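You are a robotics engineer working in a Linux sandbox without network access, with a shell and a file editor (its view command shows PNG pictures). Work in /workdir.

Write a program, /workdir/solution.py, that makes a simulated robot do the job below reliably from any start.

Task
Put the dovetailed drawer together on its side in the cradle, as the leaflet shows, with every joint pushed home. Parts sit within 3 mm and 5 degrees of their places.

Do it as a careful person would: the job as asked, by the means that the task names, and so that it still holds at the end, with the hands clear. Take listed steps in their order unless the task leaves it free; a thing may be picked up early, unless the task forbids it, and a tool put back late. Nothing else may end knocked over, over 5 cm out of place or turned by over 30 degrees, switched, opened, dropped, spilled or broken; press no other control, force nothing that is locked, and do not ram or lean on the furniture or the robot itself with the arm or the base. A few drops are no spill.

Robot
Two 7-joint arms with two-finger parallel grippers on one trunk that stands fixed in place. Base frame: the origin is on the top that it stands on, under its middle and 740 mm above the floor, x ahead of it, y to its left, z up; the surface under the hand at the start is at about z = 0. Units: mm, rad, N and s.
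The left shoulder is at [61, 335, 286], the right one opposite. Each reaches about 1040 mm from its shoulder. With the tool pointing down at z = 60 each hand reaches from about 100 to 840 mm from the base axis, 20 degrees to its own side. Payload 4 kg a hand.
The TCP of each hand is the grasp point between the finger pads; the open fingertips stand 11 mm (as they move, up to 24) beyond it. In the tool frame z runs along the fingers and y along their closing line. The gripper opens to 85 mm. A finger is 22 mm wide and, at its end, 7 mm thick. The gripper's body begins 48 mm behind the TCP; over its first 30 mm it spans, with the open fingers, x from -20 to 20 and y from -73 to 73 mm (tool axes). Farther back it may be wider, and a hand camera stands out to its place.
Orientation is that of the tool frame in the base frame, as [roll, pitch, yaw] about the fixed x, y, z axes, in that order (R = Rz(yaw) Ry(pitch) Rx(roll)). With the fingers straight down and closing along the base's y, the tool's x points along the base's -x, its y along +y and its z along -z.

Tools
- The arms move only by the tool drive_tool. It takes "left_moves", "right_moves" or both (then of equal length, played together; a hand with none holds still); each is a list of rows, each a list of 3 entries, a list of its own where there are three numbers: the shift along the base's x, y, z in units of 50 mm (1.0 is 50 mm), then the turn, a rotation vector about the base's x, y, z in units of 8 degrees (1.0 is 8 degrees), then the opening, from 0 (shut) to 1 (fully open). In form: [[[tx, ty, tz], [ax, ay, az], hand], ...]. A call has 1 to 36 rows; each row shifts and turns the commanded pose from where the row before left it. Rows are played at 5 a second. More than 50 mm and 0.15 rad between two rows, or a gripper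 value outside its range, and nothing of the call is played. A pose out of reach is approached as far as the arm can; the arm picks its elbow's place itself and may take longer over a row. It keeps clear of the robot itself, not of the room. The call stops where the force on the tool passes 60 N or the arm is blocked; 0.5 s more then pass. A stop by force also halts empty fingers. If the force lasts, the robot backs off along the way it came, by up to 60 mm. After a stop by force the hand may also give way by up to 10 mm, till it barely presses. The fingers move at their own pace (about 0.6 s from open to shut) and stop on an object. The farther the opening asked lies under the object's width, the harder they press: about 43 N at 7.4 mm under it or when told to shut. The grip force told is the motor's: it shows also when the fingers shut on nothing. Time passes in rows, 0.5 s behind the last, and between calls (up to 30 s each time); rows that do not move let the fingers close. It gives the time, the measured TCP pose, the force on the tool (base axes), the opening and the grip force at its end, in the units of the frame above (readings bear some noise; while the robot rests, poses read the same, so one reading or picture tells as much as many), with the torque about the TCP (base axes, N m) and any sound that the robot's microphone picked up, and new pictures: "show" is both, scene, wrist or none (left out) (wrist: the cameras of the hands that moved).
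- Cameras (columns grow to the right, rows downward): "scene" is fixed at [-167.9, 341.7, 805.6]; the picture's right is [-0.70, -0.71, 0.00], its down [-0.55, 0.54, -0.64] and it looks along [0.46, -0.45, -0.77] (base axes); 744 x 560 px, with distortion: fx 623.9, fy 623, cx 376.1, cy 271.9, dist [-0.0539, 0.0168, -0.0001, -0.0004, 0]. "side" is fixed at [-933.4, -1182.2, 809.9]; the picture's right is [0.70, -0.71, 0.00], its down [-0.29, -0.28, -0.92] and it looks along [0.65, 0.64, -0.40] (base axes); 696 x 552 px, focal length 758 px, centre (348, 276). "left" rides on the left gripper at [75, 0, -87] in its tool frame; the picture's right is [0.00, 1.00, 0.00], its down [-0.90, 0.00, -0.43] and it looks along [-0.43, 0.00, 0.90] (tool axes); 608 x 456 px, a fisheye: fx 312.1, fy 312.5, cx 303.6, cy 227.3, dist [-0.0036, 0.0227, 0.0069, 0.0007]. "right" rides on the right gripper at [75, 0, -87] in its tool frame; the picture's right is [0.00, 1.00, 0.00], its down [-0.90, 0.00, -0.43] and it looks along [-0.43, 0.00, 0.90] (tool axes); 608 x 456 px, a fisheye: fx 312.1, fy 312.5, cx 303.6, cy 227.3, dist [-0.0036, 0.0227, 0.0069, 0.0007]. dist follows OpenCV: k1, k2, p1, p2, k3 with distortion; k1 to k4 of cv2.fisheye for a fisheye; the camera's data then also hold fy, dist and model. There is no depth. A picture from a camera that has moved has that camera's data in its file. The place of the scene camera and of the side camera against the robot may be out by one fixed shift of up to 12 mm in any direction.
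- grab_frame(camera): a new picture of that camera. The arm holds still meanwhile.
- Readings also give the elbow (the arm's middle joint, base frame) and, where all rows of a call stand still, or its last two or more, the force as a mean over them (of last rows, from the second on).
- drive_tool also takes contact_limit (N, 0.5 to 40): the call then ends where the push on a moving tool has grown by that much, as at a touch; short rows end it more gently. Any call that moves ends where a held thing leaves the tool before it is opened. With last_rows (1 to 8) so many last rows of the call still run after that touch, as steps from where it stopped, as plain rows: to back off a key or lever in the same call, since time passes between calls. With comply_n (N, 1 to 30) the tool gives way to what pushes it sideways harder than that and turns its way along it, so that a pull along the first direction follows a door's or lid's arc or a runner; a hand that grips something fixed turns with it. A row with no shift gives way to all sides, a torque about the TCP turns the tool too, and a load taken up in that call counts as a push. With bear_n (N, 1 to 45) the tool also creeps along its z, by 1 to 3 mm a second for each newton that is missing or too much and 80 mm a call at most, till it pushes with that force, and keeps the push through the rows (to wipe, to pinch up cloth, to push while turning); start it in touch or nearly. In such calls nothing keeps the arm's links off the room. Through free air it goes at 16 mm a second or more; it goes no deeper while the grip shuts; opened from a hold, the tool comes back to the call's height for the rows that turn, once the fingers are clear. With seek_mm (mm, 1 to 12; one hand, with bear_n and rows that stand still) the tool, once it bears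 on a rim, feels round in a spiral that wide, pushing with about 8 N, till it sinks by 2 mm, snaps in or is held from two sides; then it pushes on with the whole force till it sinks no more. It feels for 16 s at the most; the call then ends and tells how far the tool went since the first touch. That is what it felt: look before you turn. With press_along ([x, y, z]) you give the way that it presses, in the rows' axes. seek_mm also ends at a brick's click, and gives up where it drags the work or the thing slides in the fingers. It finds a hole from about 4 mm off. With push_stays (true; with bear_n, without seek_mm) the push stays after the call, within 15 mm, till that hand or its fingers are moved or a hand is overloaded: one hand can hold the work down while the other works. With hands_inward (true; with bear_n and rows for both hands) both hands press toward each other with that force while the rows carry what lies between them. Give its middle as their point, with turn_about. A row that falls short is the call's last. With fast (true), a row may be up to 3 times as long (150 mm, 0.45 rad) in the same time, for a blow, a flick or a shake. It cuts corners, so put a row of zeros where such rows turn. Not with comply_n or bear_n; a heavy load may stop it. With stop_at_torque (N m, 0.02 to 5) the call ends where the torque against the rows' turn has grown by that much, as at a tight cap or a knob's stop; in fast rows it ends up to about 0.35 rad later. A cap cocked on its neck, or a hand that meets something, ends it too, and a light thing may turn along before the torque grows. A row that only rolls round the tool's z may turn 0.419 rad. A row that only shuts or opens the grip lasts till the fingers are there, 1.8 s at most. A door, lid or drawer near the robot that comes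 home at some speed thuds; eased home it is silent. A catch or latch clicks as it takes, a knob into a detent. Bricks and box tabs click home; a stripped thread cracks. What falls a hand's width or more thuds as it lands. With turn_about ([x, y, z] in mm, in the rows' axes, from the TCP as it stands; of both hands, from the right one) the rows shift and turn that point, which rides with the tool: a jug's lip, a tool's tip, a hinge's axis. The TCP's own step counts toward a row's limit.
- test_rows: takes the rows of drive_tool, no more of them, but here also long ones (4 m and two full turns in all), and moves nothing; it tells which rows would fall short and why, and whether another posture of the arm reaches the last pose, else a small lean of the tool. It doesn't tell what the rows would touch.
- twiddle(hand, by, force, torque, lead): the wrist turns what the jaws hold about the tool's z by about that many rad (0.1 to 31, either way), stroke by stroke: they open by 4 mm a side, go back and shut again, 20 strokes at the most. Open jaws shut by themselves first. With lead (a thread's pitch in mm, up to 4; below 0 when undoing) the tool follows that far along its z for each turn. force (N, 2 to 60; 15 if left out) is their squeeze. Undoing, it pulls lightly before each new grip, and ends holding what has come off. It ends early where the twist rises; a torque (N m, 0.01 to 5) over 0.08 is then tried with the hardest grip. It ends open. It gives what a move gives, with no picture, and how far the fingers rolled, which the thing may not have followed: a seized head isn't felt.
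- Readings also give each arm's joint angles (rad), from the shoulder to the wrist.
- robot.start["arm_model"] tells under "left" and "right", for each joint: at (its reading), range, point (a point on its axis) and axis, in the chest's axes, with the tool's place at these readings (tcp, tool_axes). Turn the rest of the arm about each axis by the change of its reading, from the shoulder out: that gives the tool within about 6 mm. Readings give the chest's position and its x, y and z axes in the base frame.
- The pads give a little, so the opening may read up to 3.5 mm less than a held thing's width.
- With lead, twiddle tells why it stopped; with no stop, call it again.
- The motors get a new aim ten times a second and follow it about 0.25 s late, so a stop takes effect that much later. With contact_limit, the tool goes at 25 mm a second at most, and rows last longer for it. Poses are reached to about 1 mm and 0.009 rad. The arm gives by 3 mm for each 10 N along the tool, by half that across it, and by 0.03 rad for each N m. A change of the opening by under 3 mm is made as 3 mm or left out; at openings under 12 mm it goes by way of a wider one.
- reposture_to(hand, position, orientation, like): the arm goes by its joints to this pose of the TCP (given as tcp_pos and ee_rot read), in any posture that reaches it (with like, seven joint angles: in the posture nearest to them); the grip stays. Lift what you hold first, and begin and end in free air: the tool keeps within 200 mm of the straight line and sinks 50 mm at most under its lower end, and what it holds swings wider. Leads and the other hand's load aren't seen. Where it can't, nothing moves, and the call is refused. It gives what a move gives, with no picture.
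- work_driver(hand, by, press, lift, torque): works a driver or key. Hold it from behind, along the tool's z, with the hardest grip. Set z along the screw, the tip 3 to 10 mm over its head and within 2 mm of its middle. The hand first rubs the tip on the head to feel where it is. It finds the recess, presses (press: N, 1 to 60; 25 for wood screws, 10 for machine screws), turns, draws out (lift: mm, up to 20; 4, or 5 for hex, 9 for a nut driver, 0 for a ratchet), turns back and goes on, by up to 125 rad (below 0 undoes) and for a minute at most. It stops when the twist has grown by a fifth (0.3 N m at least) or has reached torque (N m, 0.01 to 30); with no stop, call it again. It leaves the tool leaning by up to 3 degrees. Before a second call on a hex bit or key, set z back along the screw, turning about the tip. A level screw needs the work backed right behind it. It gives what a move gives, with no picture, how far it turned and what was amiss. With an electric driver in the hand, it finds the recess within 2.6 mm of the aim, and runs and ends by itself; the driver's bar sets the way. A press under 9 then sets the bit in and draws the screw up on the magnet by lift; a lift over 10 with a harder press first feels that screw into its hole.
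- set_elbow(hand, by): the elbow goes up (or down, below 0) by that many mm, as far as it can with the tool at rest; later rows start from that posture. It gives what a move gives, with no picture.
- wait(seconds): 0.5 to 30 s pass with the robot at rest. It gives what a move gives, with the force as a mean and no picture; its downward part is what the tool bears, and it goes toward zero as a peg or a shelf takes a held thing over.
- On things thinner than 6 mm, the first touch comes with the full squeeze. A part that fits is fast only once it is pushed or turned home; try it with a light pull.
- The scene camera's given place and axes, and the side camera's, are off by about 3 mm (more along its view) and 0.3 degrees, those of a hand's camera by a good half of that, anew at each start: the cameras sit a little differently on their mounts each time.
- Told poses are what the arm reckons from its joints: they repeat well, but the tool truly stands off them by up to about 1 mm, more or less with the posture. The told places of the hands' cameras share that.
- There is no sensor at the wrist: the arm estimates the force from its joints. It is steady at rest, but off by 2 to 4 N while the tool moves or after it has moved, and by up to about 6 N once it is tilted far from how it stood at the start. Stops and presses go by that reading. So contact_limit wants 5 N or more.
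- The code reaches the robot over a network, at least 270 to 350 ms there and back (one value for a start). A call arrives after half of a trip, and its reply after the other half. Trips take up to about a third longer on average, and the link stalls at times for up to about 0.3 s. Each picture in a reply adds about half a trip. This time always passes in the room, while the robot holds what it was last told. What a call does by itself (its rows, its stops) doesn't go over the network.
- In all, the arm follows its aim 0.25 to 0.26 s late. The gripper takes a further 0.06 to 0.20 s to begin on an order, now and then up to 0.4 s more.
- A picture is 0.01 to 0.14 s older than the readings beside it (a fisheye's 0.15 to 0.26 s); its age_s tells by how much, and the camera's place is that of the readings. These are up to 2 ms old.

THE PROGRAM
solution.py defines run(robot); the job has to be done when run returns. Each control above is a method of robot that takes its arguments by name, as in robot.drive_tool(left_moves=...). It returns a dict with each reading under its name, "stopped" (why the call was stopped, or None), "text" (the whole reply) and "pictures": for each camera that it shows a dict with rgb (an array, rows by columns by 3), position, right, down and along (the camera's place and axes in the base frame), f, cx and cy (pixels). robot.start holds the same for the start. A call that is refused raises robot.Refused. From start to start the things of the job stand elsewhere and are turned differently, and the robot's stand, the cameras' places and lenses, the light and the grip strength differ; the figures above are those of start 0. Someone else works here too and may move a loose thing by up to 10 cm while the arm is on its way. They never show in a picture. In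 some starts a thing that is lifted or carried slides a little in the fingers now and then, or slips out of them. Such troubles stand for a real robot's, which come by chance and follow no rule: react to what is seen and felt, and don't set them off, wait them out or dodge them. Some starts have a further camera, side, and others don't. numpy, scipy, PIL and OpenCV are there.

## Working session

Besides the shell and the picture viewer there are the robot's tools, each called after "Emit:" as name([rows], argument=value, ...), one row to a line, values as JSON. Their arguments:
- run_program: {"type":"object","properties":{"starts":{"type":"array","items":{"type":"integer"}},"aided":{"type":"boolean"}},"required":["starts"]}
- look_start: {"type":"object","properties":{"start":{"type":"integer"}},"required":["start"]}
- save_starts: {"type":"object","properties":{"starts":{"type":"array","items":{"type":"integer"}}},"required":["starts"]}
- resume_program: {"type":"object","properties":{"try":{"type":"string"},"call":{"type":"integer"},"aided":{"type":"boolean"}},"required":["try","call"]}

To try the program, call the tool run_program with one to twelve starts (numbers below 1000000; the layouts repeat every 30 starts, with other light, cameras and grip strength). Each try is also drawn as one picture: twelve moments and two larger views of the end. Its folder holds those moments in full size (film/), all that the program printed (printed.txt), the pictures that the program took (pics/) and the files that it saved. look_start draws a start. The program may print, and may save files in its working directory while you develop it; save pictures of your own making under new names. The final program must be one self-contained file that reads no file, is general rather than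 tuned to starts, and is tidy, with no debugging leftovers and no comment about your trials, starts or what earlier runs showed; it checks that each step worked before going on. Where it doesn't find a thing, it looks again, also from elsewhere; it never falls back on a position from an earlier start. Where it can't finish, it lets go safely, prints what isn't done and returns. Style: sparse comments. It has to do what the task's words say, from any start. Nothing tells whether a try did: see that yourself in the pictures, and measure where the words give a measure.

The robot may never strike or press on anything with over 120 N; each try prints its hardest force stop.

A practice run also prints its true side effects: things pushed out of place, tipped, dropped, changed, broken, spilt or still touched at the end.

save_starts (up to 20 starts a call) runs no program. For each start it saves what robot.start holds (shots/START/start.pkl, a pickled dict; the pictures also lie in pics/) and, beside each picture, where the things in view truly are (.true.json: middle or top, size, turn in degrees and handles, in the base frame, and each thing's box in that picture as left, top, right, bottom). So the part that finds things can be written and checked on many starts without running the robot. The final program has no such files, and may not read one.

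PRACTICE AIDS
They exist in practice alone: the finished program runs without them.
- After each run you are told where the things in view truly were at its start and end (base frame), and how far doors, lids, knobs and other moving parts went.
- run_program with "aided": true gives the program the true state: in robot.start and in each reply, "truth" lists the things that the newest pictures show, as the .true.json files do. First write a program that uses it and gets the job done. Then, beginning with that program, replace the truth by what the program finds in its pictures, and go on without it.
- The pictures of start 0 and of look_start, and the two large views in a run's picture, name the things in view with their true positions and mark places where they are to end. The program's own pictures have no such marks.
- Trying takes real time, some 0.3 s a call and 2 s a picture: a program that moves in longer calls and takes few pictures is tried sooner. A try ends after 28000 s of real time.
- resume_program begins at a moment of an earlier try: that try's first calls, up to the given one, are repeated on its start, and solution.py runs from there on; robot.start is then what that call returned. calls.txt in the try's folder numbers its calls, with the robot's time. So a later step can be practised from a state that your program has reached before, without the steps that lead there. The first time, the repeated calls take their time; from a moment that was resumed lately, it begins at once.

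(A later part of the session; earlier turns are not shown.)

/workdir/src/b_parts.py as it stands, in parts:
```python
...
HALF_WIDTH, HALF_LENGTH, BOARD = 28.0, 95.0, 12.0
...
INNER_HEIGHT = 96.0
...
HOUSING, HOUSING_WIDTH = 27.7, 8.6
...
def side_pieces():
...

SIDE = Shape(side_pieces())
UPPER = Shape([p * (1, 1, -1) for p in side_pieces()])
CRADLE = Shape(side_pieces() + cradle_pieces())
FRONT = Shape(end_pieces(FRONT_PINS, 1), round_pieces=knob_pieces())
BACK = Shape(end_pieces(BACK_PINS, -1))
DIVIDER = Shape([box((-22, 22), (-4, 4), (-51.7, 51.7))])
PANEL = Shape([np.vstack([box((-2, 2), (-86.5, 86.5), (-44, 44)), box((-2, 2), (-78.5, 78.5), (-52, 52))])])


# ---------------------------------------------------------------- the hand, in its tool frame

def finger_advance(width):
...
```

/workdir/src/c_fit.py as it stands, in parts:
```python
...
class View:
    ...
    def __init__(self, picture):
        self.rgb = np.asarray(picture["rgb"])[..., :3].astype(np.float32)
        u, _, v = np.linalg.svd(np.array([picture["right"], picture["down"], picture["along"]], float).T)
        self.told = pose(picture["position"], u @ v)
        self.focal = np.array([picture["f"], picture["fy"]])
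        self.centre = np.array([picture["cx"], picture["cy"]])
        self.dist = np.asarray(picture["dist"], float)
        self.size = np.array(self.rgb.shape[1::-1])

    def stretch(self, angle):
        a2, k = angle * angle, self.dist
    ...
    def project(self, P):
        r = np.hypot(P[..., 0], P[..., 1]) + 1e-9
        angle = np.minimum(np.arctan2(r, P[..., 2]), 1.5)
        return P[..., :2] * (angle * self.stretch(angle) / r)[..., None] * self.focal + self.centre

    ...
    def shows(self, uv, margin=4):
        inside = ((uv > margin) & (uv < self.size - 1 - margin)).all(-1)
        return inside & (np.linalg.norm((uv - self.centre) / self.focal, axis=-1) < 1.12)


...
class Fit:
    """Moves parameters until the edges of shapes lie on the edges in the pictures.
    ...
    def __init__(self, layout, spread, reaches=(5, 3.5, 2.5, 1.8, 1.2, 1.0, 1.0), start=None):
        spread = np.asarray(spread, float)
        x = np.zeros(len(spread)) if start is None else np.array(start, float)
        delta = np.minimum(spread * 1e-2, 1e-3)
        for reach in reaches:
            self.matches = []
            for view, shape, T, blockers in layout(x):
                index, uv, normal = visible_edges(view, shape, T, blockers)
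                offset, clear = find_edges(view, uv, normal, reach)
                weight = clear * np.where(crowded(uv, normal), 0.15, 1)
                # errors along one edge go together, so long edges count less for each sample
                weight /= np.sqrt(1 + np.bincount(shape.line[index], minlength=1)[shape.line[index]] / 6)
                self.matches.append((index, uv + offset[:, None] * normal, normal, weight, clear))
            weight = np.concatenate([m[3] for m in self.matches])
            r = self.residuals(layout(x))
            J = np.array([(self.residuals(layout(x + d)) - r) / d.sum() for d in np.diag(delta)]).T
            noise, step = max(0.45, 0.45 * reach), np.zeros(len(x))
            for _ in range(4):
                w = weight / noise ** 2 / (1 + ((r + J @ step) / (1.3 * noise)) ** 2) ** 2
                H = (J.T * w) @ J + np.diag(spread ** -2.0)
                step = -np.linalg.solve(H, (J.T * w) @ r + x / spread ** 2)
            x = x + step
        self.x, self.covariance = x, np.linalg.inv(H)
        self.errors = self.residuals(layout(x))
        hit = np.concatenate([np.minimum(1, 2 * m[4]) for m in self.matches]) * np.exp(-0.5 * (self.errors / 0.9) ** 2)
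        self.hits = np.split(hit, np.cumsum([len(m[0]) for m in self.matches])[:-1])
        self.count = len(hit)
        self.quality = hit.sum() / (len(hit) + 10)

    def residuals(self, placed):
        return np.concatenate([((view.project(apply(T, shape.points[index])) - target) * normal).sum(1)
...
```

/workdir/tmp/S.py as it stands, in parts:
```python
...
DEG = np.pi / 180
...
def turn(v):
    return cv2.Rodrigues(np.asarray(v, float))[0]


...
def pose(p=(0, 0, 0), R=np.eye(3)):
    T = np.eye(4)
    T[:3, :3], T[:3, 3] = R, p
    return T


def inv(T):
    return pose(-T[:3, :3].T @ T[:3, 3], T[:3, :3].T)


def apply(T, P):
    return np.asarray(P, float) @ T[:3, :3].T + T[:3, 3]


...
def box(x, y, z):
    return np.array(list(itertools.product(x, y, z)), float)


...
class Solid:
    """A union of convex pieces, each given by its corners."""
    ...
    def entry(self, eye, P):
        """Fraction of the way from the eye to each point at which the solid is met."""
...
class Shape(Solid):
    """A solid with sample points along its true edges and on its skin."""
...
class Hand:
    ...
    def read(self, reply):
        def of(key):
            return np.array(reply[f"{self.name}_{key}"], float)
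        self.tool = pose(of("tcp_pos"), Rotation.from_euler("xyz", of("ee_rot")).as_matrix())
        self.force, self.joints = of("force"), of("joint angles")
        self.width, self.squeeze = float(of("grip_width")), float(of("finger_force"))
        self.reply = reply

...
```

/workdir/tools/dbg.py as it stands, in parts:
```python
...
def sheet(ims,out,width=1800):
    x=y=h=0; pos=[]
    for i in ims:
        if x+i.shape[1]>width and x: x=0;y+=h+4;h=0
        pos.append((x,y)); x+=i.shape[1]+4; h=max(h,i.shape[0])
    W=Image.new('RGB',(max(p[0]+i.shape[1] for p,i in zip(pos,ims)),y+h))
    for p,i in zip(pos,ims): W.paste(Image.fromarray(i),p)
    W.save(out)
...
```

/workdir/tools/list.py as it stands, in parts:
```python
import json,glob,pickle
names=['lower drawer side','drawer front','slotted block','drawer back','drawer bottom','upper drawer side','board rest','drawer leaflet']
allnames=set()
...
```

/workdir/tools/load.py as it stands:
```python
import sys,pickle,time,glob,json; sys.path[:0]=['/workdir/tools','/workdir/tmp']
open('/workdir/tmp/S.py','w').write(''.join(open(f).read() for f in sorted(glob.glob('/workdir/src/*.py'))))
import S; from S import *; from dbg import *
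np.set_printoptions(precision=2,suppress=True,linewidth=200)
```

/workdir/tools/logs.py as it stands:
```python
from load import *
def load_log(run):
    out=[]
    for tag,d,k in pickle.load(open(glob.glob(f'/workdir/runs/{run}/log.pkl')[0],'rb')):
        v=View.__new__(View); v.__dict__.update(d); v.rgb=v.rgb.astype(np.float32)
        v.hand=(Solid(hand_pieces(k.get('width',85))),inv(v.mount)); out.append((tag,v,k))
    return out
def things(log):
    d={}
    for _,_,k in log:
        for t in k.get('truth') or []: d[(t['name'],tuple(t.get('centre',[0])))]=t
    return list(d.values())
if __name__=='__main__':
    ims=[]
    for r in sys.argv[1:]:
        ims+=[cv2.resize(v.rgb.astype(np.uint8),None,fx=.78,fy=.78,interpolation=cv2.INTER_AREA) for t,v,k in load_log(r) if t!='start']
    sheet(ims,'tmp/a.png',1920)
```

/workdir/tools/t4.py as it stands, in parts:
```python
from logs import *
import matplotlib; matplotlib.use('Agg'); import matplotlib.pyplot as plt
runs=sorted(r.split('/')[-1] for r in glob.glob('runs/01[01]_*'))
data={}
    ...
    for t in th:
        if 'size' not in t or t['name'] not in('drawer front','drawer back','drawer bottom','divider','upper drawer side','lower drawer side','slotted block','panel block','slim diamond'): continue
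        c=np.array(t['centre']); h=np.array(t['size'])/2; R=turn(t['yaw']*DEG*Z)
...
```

View /workdir/tmp/a.png

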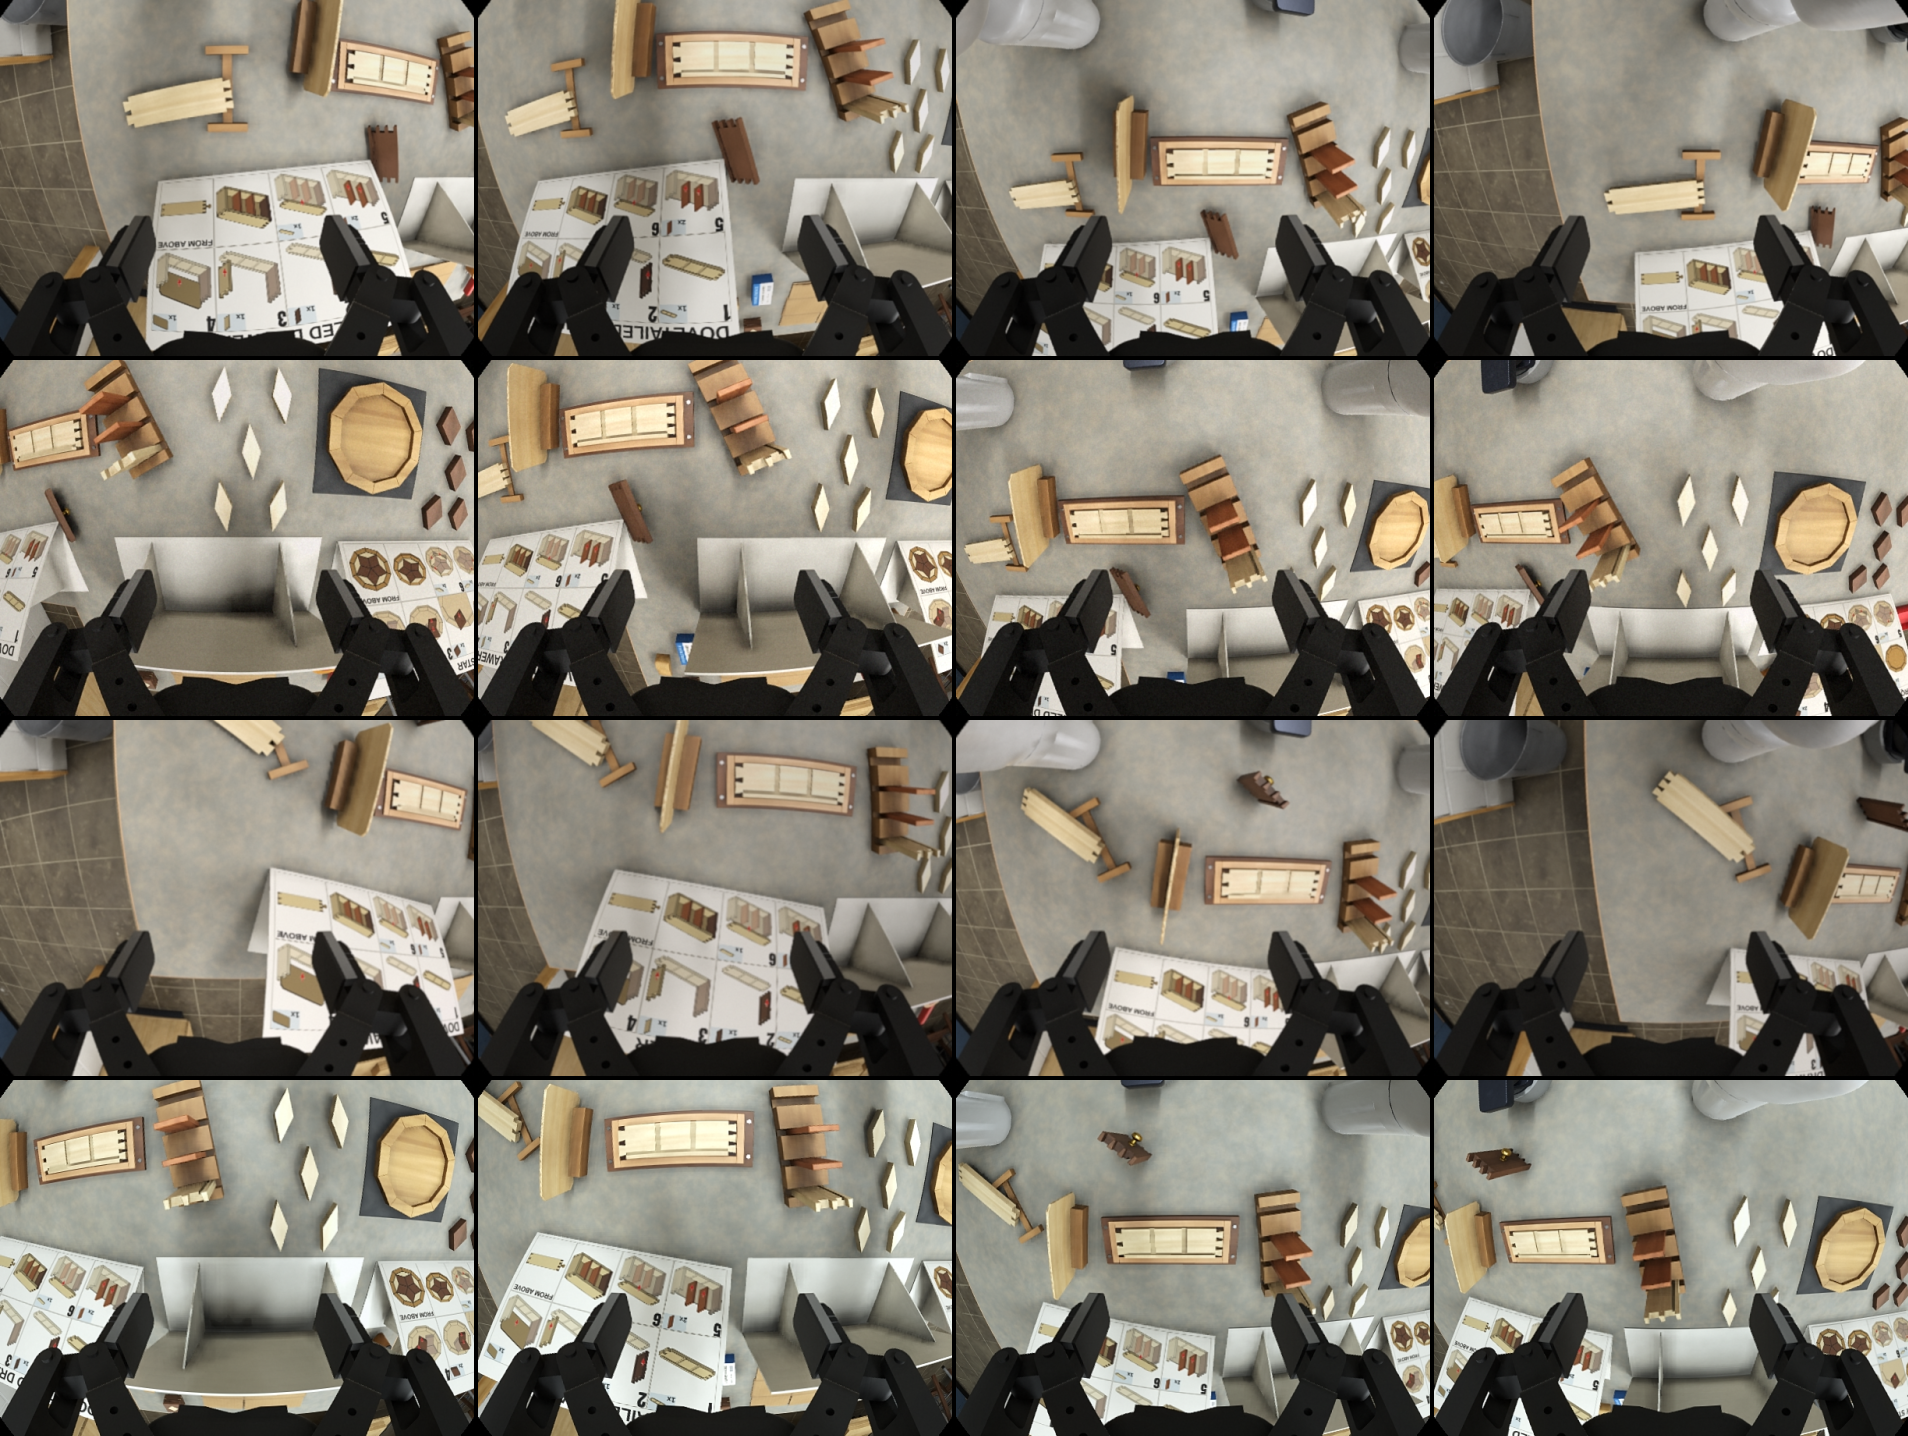

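```bash
cd /workdir && python - <<'E'
s=open('tools/t4.py').read()
s=s.replace("import matplotlib; matplotlib.use('Agg'); import matplotlib.pyplot as plt\n","")
s=s[:s.index("fig,ax=")]+'''
def hist(x,y,xr,yr,title):
    H=np.histogram2d(y,x,70,[yr,xr])[0][::-1]; im=cv2.applyColorMap(cv2.resize((255*np.log1p(H)/np.log1p(H.max())).astype(np.uint8),(280,280),interpolation=0),cv2.COLORMAP_TURBO)[...,::-1].copy()
    for t in np.arange(np.ceil(xr[0]/.2)*.2,xr[1],.2):
        u=int((t-xr[0])/(xr[1]-xr[0])*280); cv2.line(im,(u,0),(u,280),(120,120,120)); cv2.putText(im,'%.1f'%t,(u,276),0,.33,(255,255,255))
    st=.2 if yr[0]>-1 else .5
    for t in np.arange(np.ceil(yr[0]/st)*st,yr[1],st):
        u=280-int((t-yr[0])/(yr[1]-yr[0])*280); cv2.line(im,(0,u),(280,u),(120,120,120)); cv2.putText(im,'%.1f'%t,(0,u),0,.33,(255,255,255))
    cv2.putText(im,title,(60,14),0,.5,(255,255,255)); return im
ims=[]
for n,d in data.items():
    d=np.vstack(d); a=d[:,0]-d[:,1]; b=d[:,1]-d[:,2]; l=d[:,1]
    ims.append(np.vstack([hist(a,b,[-.2,1.2],[-.2,1.2],n),hist(a,l,[-.2,1.2],[-2.5,1],'l')]))
sheet(ims,'tmp/a.png',1450)
'''
open('tools/t4.py','w').write(s)
E
python tools/t4.py
```

```text
010_start0 [159.88 152.35 136.19]
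010_start1 [182.49 175.97 152.66]
011_start33 [179.5  163.81 141.88]
011_start38 [143.98 135.59 122.78]
011_start40 [165.07 165.22 147.19]
011_start43 [169.91 160.92 142.18]
011_start45 [163.52 165.87 147.03]
011_start50 [153.97 163.34 152.86]
011_start52 [162.43 155.41 138.61]
011_start54 [160.45 149.85 126.17]
011_start56 [160.26 153.12 135.15]
011_start58 [162.28 162.6  144.75]
```

View /workdir/tmp/a.png

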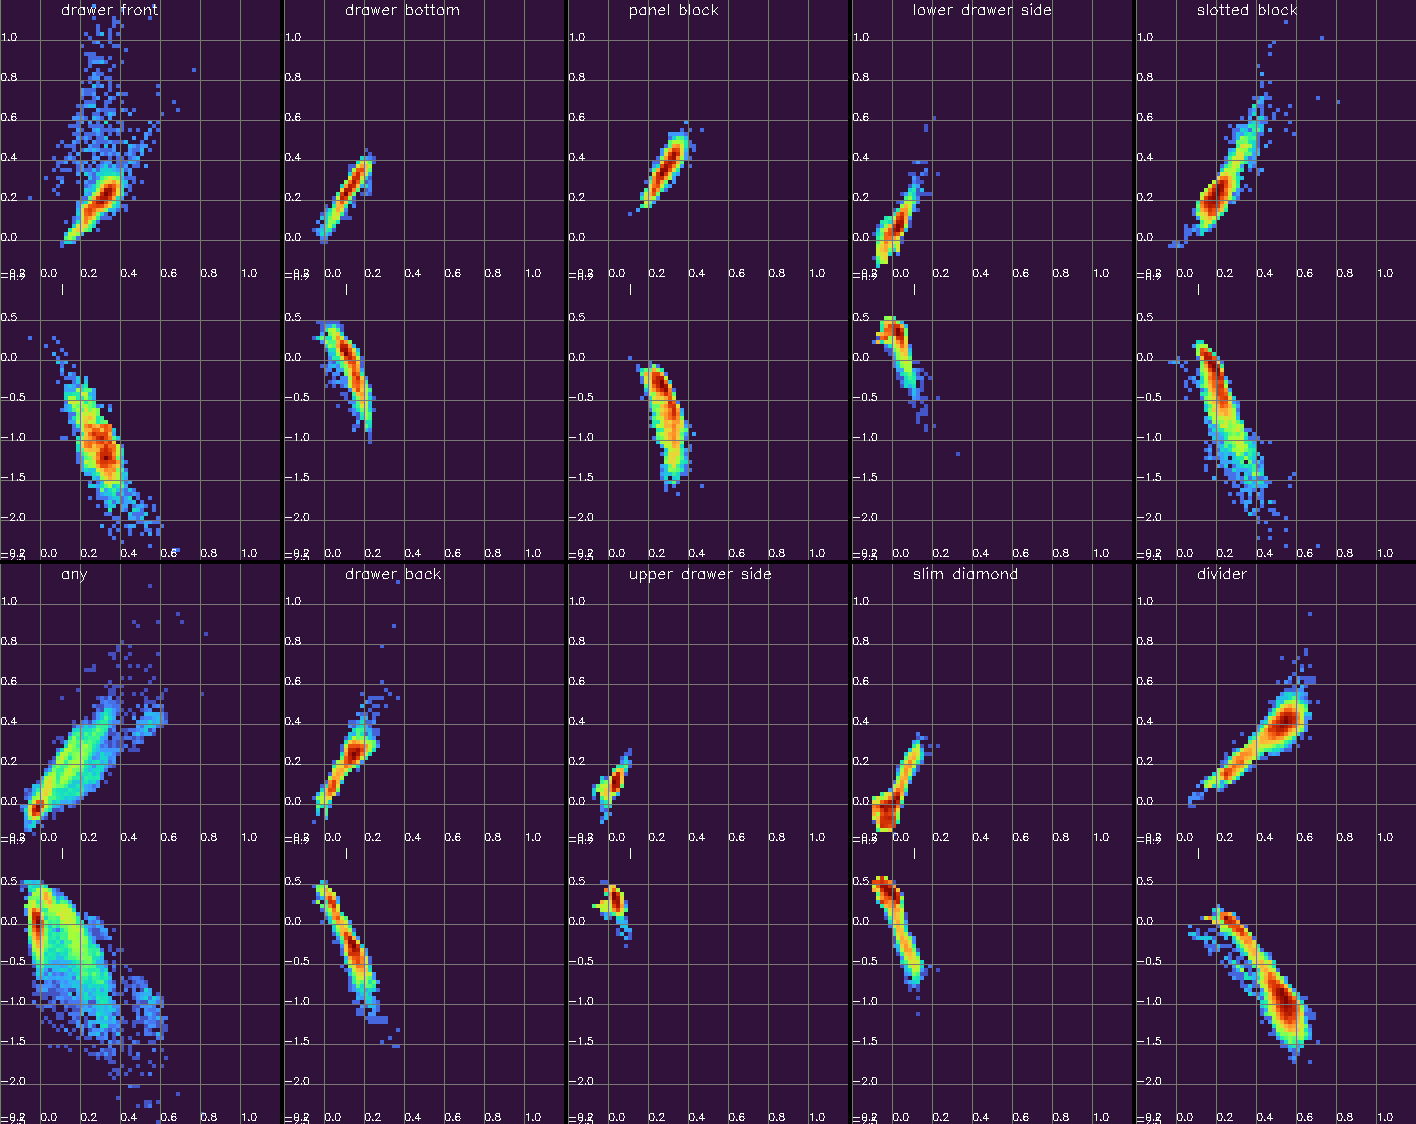

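```bash
cd /workdir && python - <<'E'
s=open('src/b_parts.py').read()
s=s.replace('''SIDE = Shape(side_pieces())''','''def block_pieces(length, width, slots, slot_width):
    cuts = [-length / 2] + [x + a * slot_width / 2 for x in slots for a in (-1, 1)] + [length / 2]
    across = (-width / 2, width / 2)
    return [box(cuts[::len(cuts) - 1], across, (-15, -7))] + [box(x, across, (-7, 15)) for x in zip(cuts[::2], cuts[1::2])]


SIDE = Shape(side_pieces())''')
s=s.replace('''(-52, 52))])])
''','''(-52, 52))])])
BLOCK = Shape(block_pieces(200, 75, (-75, -25, 25, 75), 14), step=3)
PANEL_BLOCK = Shape(block_pieces(55, 120, (0,), 7), step=3)
REST = Shape([box((-60, 60), (-6, 6), (-7, 0))] + [box(x, (-34, 34), (-7, 7)) for x in ((-72, -60), (60, 72))], step=3)
''')
open('src/b_parts.py','w').write(s)
E
cat > src/e_find.py <<'E'


# ---------------------------------------------------------------- finding things

# Colours against the grey top, as rows of log brightness, log red/green and log green/blue.
COLOURS = {
    "grey": [(-3.0, 0.02, 0.0), (-0.3, 0.0, -0.01), (0.1, -0.01, -0.02), (0.3, -0.04, -0.07), (0.6, -0.05, -0.1)],
    "maple": [(-1.1, 0.21, 0.35), (-0.4, 0.15, 0.3), (0.0, 0.1, 0.23), (0.3, 0.03, 0.12), (0.5, 0.0, 0.04)],
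    "beech": [(-1.7, 0.36, 0.5), (-0.8, 0.3, 0.42), (-0.3, 0.23, 0.3), (0.0, 0.17, 0.21), (0.25, 0.12, 0.14)],
    "walnut": [(-2.2, 0.45, 0.36), (-1.1, 0.31, 0.22), (-0.6, 0.22, 0.13), (-0.25, 0.15, 0.04)],
    "cherry": [(-1.7, 0.59, 0.44), (-1.0, 0.55, 0.41), (-0.4, 0.41, 0.28), (0.15, 0.24, 0.15)],
}
WOOD = ("maple", "beech", "walnut", "cherry")
REACH = np.array([(40, -640), (560, 440)], float)
HALF_TURNS = [pose(R=np.diag(d)) for d in ((1, 1, 1), (1, -1, -1), (-1, 1, -1), (-1, -1, 1))]
ATTITUDES = np.array([np.eye(3), turn(90 * DEG * X), turn(90 * DEG * Y)])


def outline_mask(view, solid, T):
    """Half-size mask of where a solid at T (camera frame) stands in the picture."""
    mask = np.zeros(view.size[::-1] // 2, np.uint8)
    for corners, hull in zip(solid.pieces, solid.hulls):
        P = apply(T, np.vstack([corners, corners[hull.simplices].mean(1)]))
        if P[:, 2].min() > 5:
            cv2.fillConvexPoly(mask, cv2.convexHull(np.round(view.project(P) / 2).astype(np.int32)), 1)
    return cv2.dilate(mask, np.ones((3, 3), np.uint8)) > 0


def colour_shares(view):
    """Half-size maps of how likely each pixel is of each colour; all zero where the hand hides the view."""
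    if view.shares is None:
        logs = np.log(cv2.resize(view.rgb, None, fx=0.5, fy=0.5, interpolation=cv2.INTER_AREA) + 3)
        colour = np.dstack([logs[..., 1], logs[..., 0] - logs[..., 1], logs[..., 1] - logs[..., 2]])
        uv = np.dstack(np.meshgrid(*[2 * np.arange(n) + 0.5 for n in view.size // 2]))
        seen = view.shows(uv, 0) & ~outline_mask(view, *view.hand)
        camera = inv(view.from_base)
        rays = view.rays(uv) @ camera[:3, :3].T
        ground = camera[:2, 3] - rays[..., :2] * camera[2, 3] / np.minimum(rays[..., 2:], -0.01)
        on_top = seen & ((ground > REACH[0]) & (ground < REACH[1] - 100)).all(-1)
        pixels = colour[on_top if on_top.sum() > 3000 else seen]
        top = np.array([5.0, 0.04, 0.1])
        for width in (0.14, 0.1, 0.06, 0.06):
            apart = np.linalg.norm((pixels - top) * (0.15, 1, 0.7), axis=1)
            top = np.median(pixels[apart <= max(width, np.quantile(apart, 0.05))], axis=0)
        light, red, yellow = np.moveaxis(colour - top, 2, 0)
        likely = {}
        for name, rows in COLOURS.items():
            at, reds, yellows = np.array(rows).T
            wide = (0.7 if name == "grey" else 1) * (1 + 0.5 * np.maximum(0, -light))
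            far = (((red - np.interp(light, at, reds)) / 0.035) ** 2 + ((yellow - np.interp(light, at, yellows)) / 0.055) ** 2) \
                / wide ** 2 + ((light - np.clip(light, at[0], at[-1])) / 0.15) ** 2
            likely[name] = (1 + far / 8) ** -5
        total = sum(likely.values()) + 1e-9
        view.shares = {name: (seen * p / total).astype(np.float32) for name, p in likely.items()}
    return view.shares


def skin(centre, half, step):
    """Points on a box's faces, with normals as long as the area that each stands for."""
    points, normals = [], []
    counts = np.ceil(2 * np.asarray(half) / step).astype(int)
    for axis, sign in itertools.product(range(3), (1, -1)):
        lines = [h * ((2 * np.arange(n) + 1) / n - 1) for h, n in zip(half, counts)]
        lines[axis] = [sign * half[axis]]
        P = box(*lines)
        points.append(P + centre)
        normals.append(np.tile(sign * np.eye(3)[axis] * 4 * np.prod(half) / half[axis] / len(P), (len(P), 1)))
    return np.vstack(points), np.vstack(normals)


class Thing:
    """paint lists boxes (centre, half sizes, colours) that make up its coarse look; alike are
    the half turns that leave it unchanged, unlike those that only its details tell apart."""

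    def __init__(self, name, shape, paint, alike=(0,), unlike=(0,), home=None):
        self.name, self.shape, self.paint, self.home = name, shape, paint, home
        self.alike, self.unlike = [HALF_TURNS[i] for i in alike], [HALF_TURNS[i] for i in unlike]
        self.half = np.array(paint[0][1], float)
        self.bounds = np.vstack([box(*np.c_[np.subtract(c, h), np.add(c, h)]) for c, h, _ in paint])
        self.body = Solid([shape.corners])
        self.pose = None


class Search:
    """Looks for the poses at which a thing's coarse look covers the most pixels of its colour."""

    def __init__(self, thing, views, known):
        self.thing, self.views, self.rng = thing, views, np.random.default_rng(0)
        self.maps = []
        for view in views:
            shares = colour_shares(view)
            taken = np.zeros(shares["grey"].shape, bool)
            for other in known:
                taken |= outline_mask(view, other.body, view.from_base @ other.pose)
            maps = []
            for _, _, colours in thing.paint:
                worth = sum((1 if c in colours else -1 if c == "grey" else -0.3) * p for c, p in shares.items())
                maps.append(np.pad(np.where(taken, 0.15 * worth, worth), 1))
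            self.maps.append(maps)

    def worth(self, k, patch, P):
        uv = np.clip((self.views[k].project(P) + 0.5) / 2 + 1, 0, self.views[k].size // 2 + 1).astype(int)
        return self.maps[k][patch][uv[..., 1], uv[..., 0]]

    def score(self, p, R, step):
        total = np.zeros(len(p))
        for patch, (centre, half, _) in enumerate(self.thing.paint):
            points, normals = (a.astype(np.float32) for a in skin(centre, half, step))
            for k, view in enumerate(self.views):
                at = apply(view.from_base, p).astype(np.float32)
                near = np.flatnonzero(view.shows(view.project(at), -30))
                turned = (view.from_base[:3, :3] @ R[near]).astype(np.float32).transpose(0, 2, 1)
                P = points @ turned + at[near, None]
                area = np.maximum(0, -((normals @ turned) * P).sum(2)) / np.linalg.norm(at[near], axis=1)[:, None] ** 3
                total[near] += (area * self.worth(k, patch, P)).sum(1) * view.focal.prod()
        return total

    def settle(self, p, R):
        low = (R[:, 2] @ self.thing.bounds.T).min(1)
        p[:, 2] = np.clip(p[:, 2], -low, -low + (40 if self.thing.home is not None else 0))
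        return p, R

    def scatter(self, area, count, attitudes):
        R = attitudes[self.rng.integers(len(attitudes), size=10 * count)]
        p, R = self.settle(np.c_[self.rng.uniform(*area, (len(R), 2)), np.zeros(len(R))], R)
        promise = sum(self.worth(k, 0, apply(view.from_base, p)) for k, view in enumerate(self.views))
        best = np.argsort(-promise)[:count // 5].repeat(5)
        return p[best], Rotation.from_rotvec(np.outer(self.rng.uniform(0, 2 * np.pi, len(best)), Z)).as_matrix() @ R[best]

    def distinct(self, p, R, scores, count, gap):
        ends = np.hstack([p, (np.abs(R) * self.thing.half).reshape(-1, 9)])
        chosen, left = [], np.argsort(-scores)
        while len(left) and len(chosen) < count:
            chosen.append(left[0])
            left = left[np.linalg.norm(ends[left] - ends[left[0]], axis=1) > gap]
        return p[chosen], R[chosen], scores[chosen]

    def best(self, area=REACH, count=3):
        loose = self.thing.home is not None
        size = self.thing.half.max()
        p, R = self.scatter(area, 6000, ATTITUDES if loose else ATTITUDES[:1])
        scores = self.score(p, R, size / 2)
        for keep, spread, step in ((40, 12, size / 3), (14, 6, size / 5), (8, 2.5, size / 9), (count + 2, 1.2, size / 12)):
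            p, R, _ = self.distinct(p, R, scores, keep, 22)
            scores = self.score(p, R, step)
            for _ in range(7):
                noise = self.rng.normal(size=(len(p) * 12, 6)) * self.rng.choice([0, 0.5, 1.3], (len(p) * 12, 6)) * spread
                turns = Rotation.from_rotvec(noise[:, 3:] * (loose, loose, 1) / 50).as_matrix()
                q, Q = self.settle(p.repeat(12, 0) + noise[:, :3], turns @ R.repeat(12, 0))
                tried = self.score(q, Q, step).reshape(-1, 12)
                better = np.flatnonzero(tried.max(1) > scores)
                pick = 12 * better + tried.argmax(1)[better]
                p[better], R[better], scores[better] = q[pick], Q[pick], tried.max(1)[better]
        p, R, scores = self.distinct(p, R, scores, count, 22)
        return [(pose(a, b), s) for a, b, s in zip(p, R, scores) if s > max(0, 0.45 * scores[0])]


def refine(thing, T, views, known, shift=5.0, tilt=0.08, reaches=(5, 3.5, 2.5, 1.8, 1.2, 1.0)):
    """Fits a thing's edges near the pose T; returns the pose and the fit."""
    def placed(x):
        return pose(T[:3, 3] + x[:3], turn(x[3:6]) @ T[:3, :3])

    def layout(x):
        at, slack = placed(x), np.r_[0, 0, x[6:]].reshape(-1, 2)
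        return [(view, thing.shape, pose([*off, 0]) @ view.from_base @ at, hidden)
                for view, hidden, off in zip(views, blockers, slack)]

    blockers = [[view.hand] + [(k.body, view.from_base @ k.pose) for k in known] for view in views]
    spread = np.r_[np.broadcast_to(shift, 3), np.broadcast_to(tilt, 3), [0.8] * (2 * len(views) - 2)]
    fit = Fit(layout, spread, reaches)
    return placed(fit.x), fit


def best_views(T, views, count):
    def cost(view):
        P = apply(view.from_base, T[:3, 3])
        uv = view.project(P)
        hidden = not view.shows(uv, 15) or view.hand[0].entry(inv(view.hand[1])[:3, 3], apply(inv(view.hand[1]), P[None]))[0] < 1
        return np.linalg.norm(P) + 1000 * hidden
    return sorted(views, key=cost)[:count]


def locate(thing, views, known, area=REACH):
    """The likeliest pose of a thing in these pictures and the fit there."""
    found = []
    for T, score in Search(thing, views, known).best(area):
        near = best_views(T, views, 4)
        loose = thing.home is not None
        options = [refine(thing, T @ flip, near, known, (5, 5, 5 if loose else 1), (0.1, 0.1, 0.1) if loose else (0.003, 0.003, 0.1))
                   for flip in thing.unlike]
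        T, fit = max(options, key=lambda option: option[1].evidence)
        found.append((fit.quality * score ** 0.5, T, fit, score, [round(o[1].evidence) for o in options]))
    return sorted(found, key=lambda f: -f[0])


def make_things():
    board = (HALF_WIDTH, BOARD / 2, INNER_HEIGHT / 2 + 8)
    side = (HALF_WIDTH, HALF_LENGTH - 2, BOARD / 2)
    middle, every = BOARD / 2 + INNER_HEIGHT / 2, (0, 1, 2, 3)
    o = (0, 0, 0)
    things = [
        Thing("cradle", CRADLE, [((0, 0, -7), (45.5, 127, 8), WOOD), ((0, 0, 5), (27, 85, 1), ["maple"])], unlike=(0, 3)),
        Thing("slotted block", BLOCK, [(o, (100, 37.5, 15), ["beech"])]),
        Thing("bottom", PANEL, [(o, (2, 85, 51), ["maple"])], alike=every, home=pose([19, 0, middle])),
        Thing("panel block", PANEL_BLOCK, [(o, (27.5, 60, 15), ["beech"])]),
        Thing("first divider", DIVIDER, [(o, (22, 4, 52), ["cherry"])], alike=every, home=pose([-5.8, -HOUSING, middle])),
        Thing("second divider", DIVIDER, [(o, (22, 4, 52), ["cherry"])], alike=every, home=pose([-5.8, HOUSING, middle])),
        Thing("upper side", UPPER, [(o, side, ["maple"])], unlike=every, home=pose([0, 0, 2 * middle])),
        Thing("back", BACK, [(o, board, ["maple"])], unlike=every, home=pose([0, BOARD / 2 - HALF_LENGTH, middle])),
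        Thing("front", FRONT, [(o, board, ["walnut"])], unlike=every, home=pose([0, HALF_LENGTH - BOARD / 2, middle])),
        Thing("board rest", REST, [((0, 0, -3.5), (60, 6, 3.5), ["beech"])] + [((x, 0, 0), (6, 34, 7), ["beech"]) for x in (-66, 66)])]
    return {thing.name: thing for thing in things}
E
python - <<'E'
s=open('/workdir/src/c_fit.py').read()
s=s.replace("        self.size = np.array(self.rgb.shape[1::-1])\n","        self.size = np.array(self.rgb.shape[1::-1])\n        self.shares = None\n")
s=s.replace("        self.quality = hit.sum() / (len(hit) + 10)\n","        self.quality = hit.sum() / (len(hit) + 10)\n        self.evidence = (hit - 0.4).sum()\n")
open('/workdir/src/c_fit.py','w').write(s)
s=open('/workdir/tools/logs.py').read()
s=s.replace("v.rgb=v.rgb.astype(np.float32)","v.rgb=v.rgb.astype(np.float32); v.shares=None")
open('/workdir/tools/logs.py','w').write(s)
E
cat > tools/t5.py <<'E'
from logs import *
ims=[]
pal={'grey':(128,128,128),'maple':(255,255,0),'beech':(0,200,0),'walnut':(0,0,255),'cherry':(255,0,0)}
for r in sorted(glob.glob('runs/01[01]_*')):
    log=load_log(r.split('/')[-1])
    for i in (4,8):
        sh=colour_shares(log[i][1]); ims.append(sum(p[...,None]*np.array(pal[n]) for n,p in sh.items()).astype(np.uint8))
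sheet(ims,'tmp/a.png',1860)
E
python tools/t5.py
```

```text
(no output)
```

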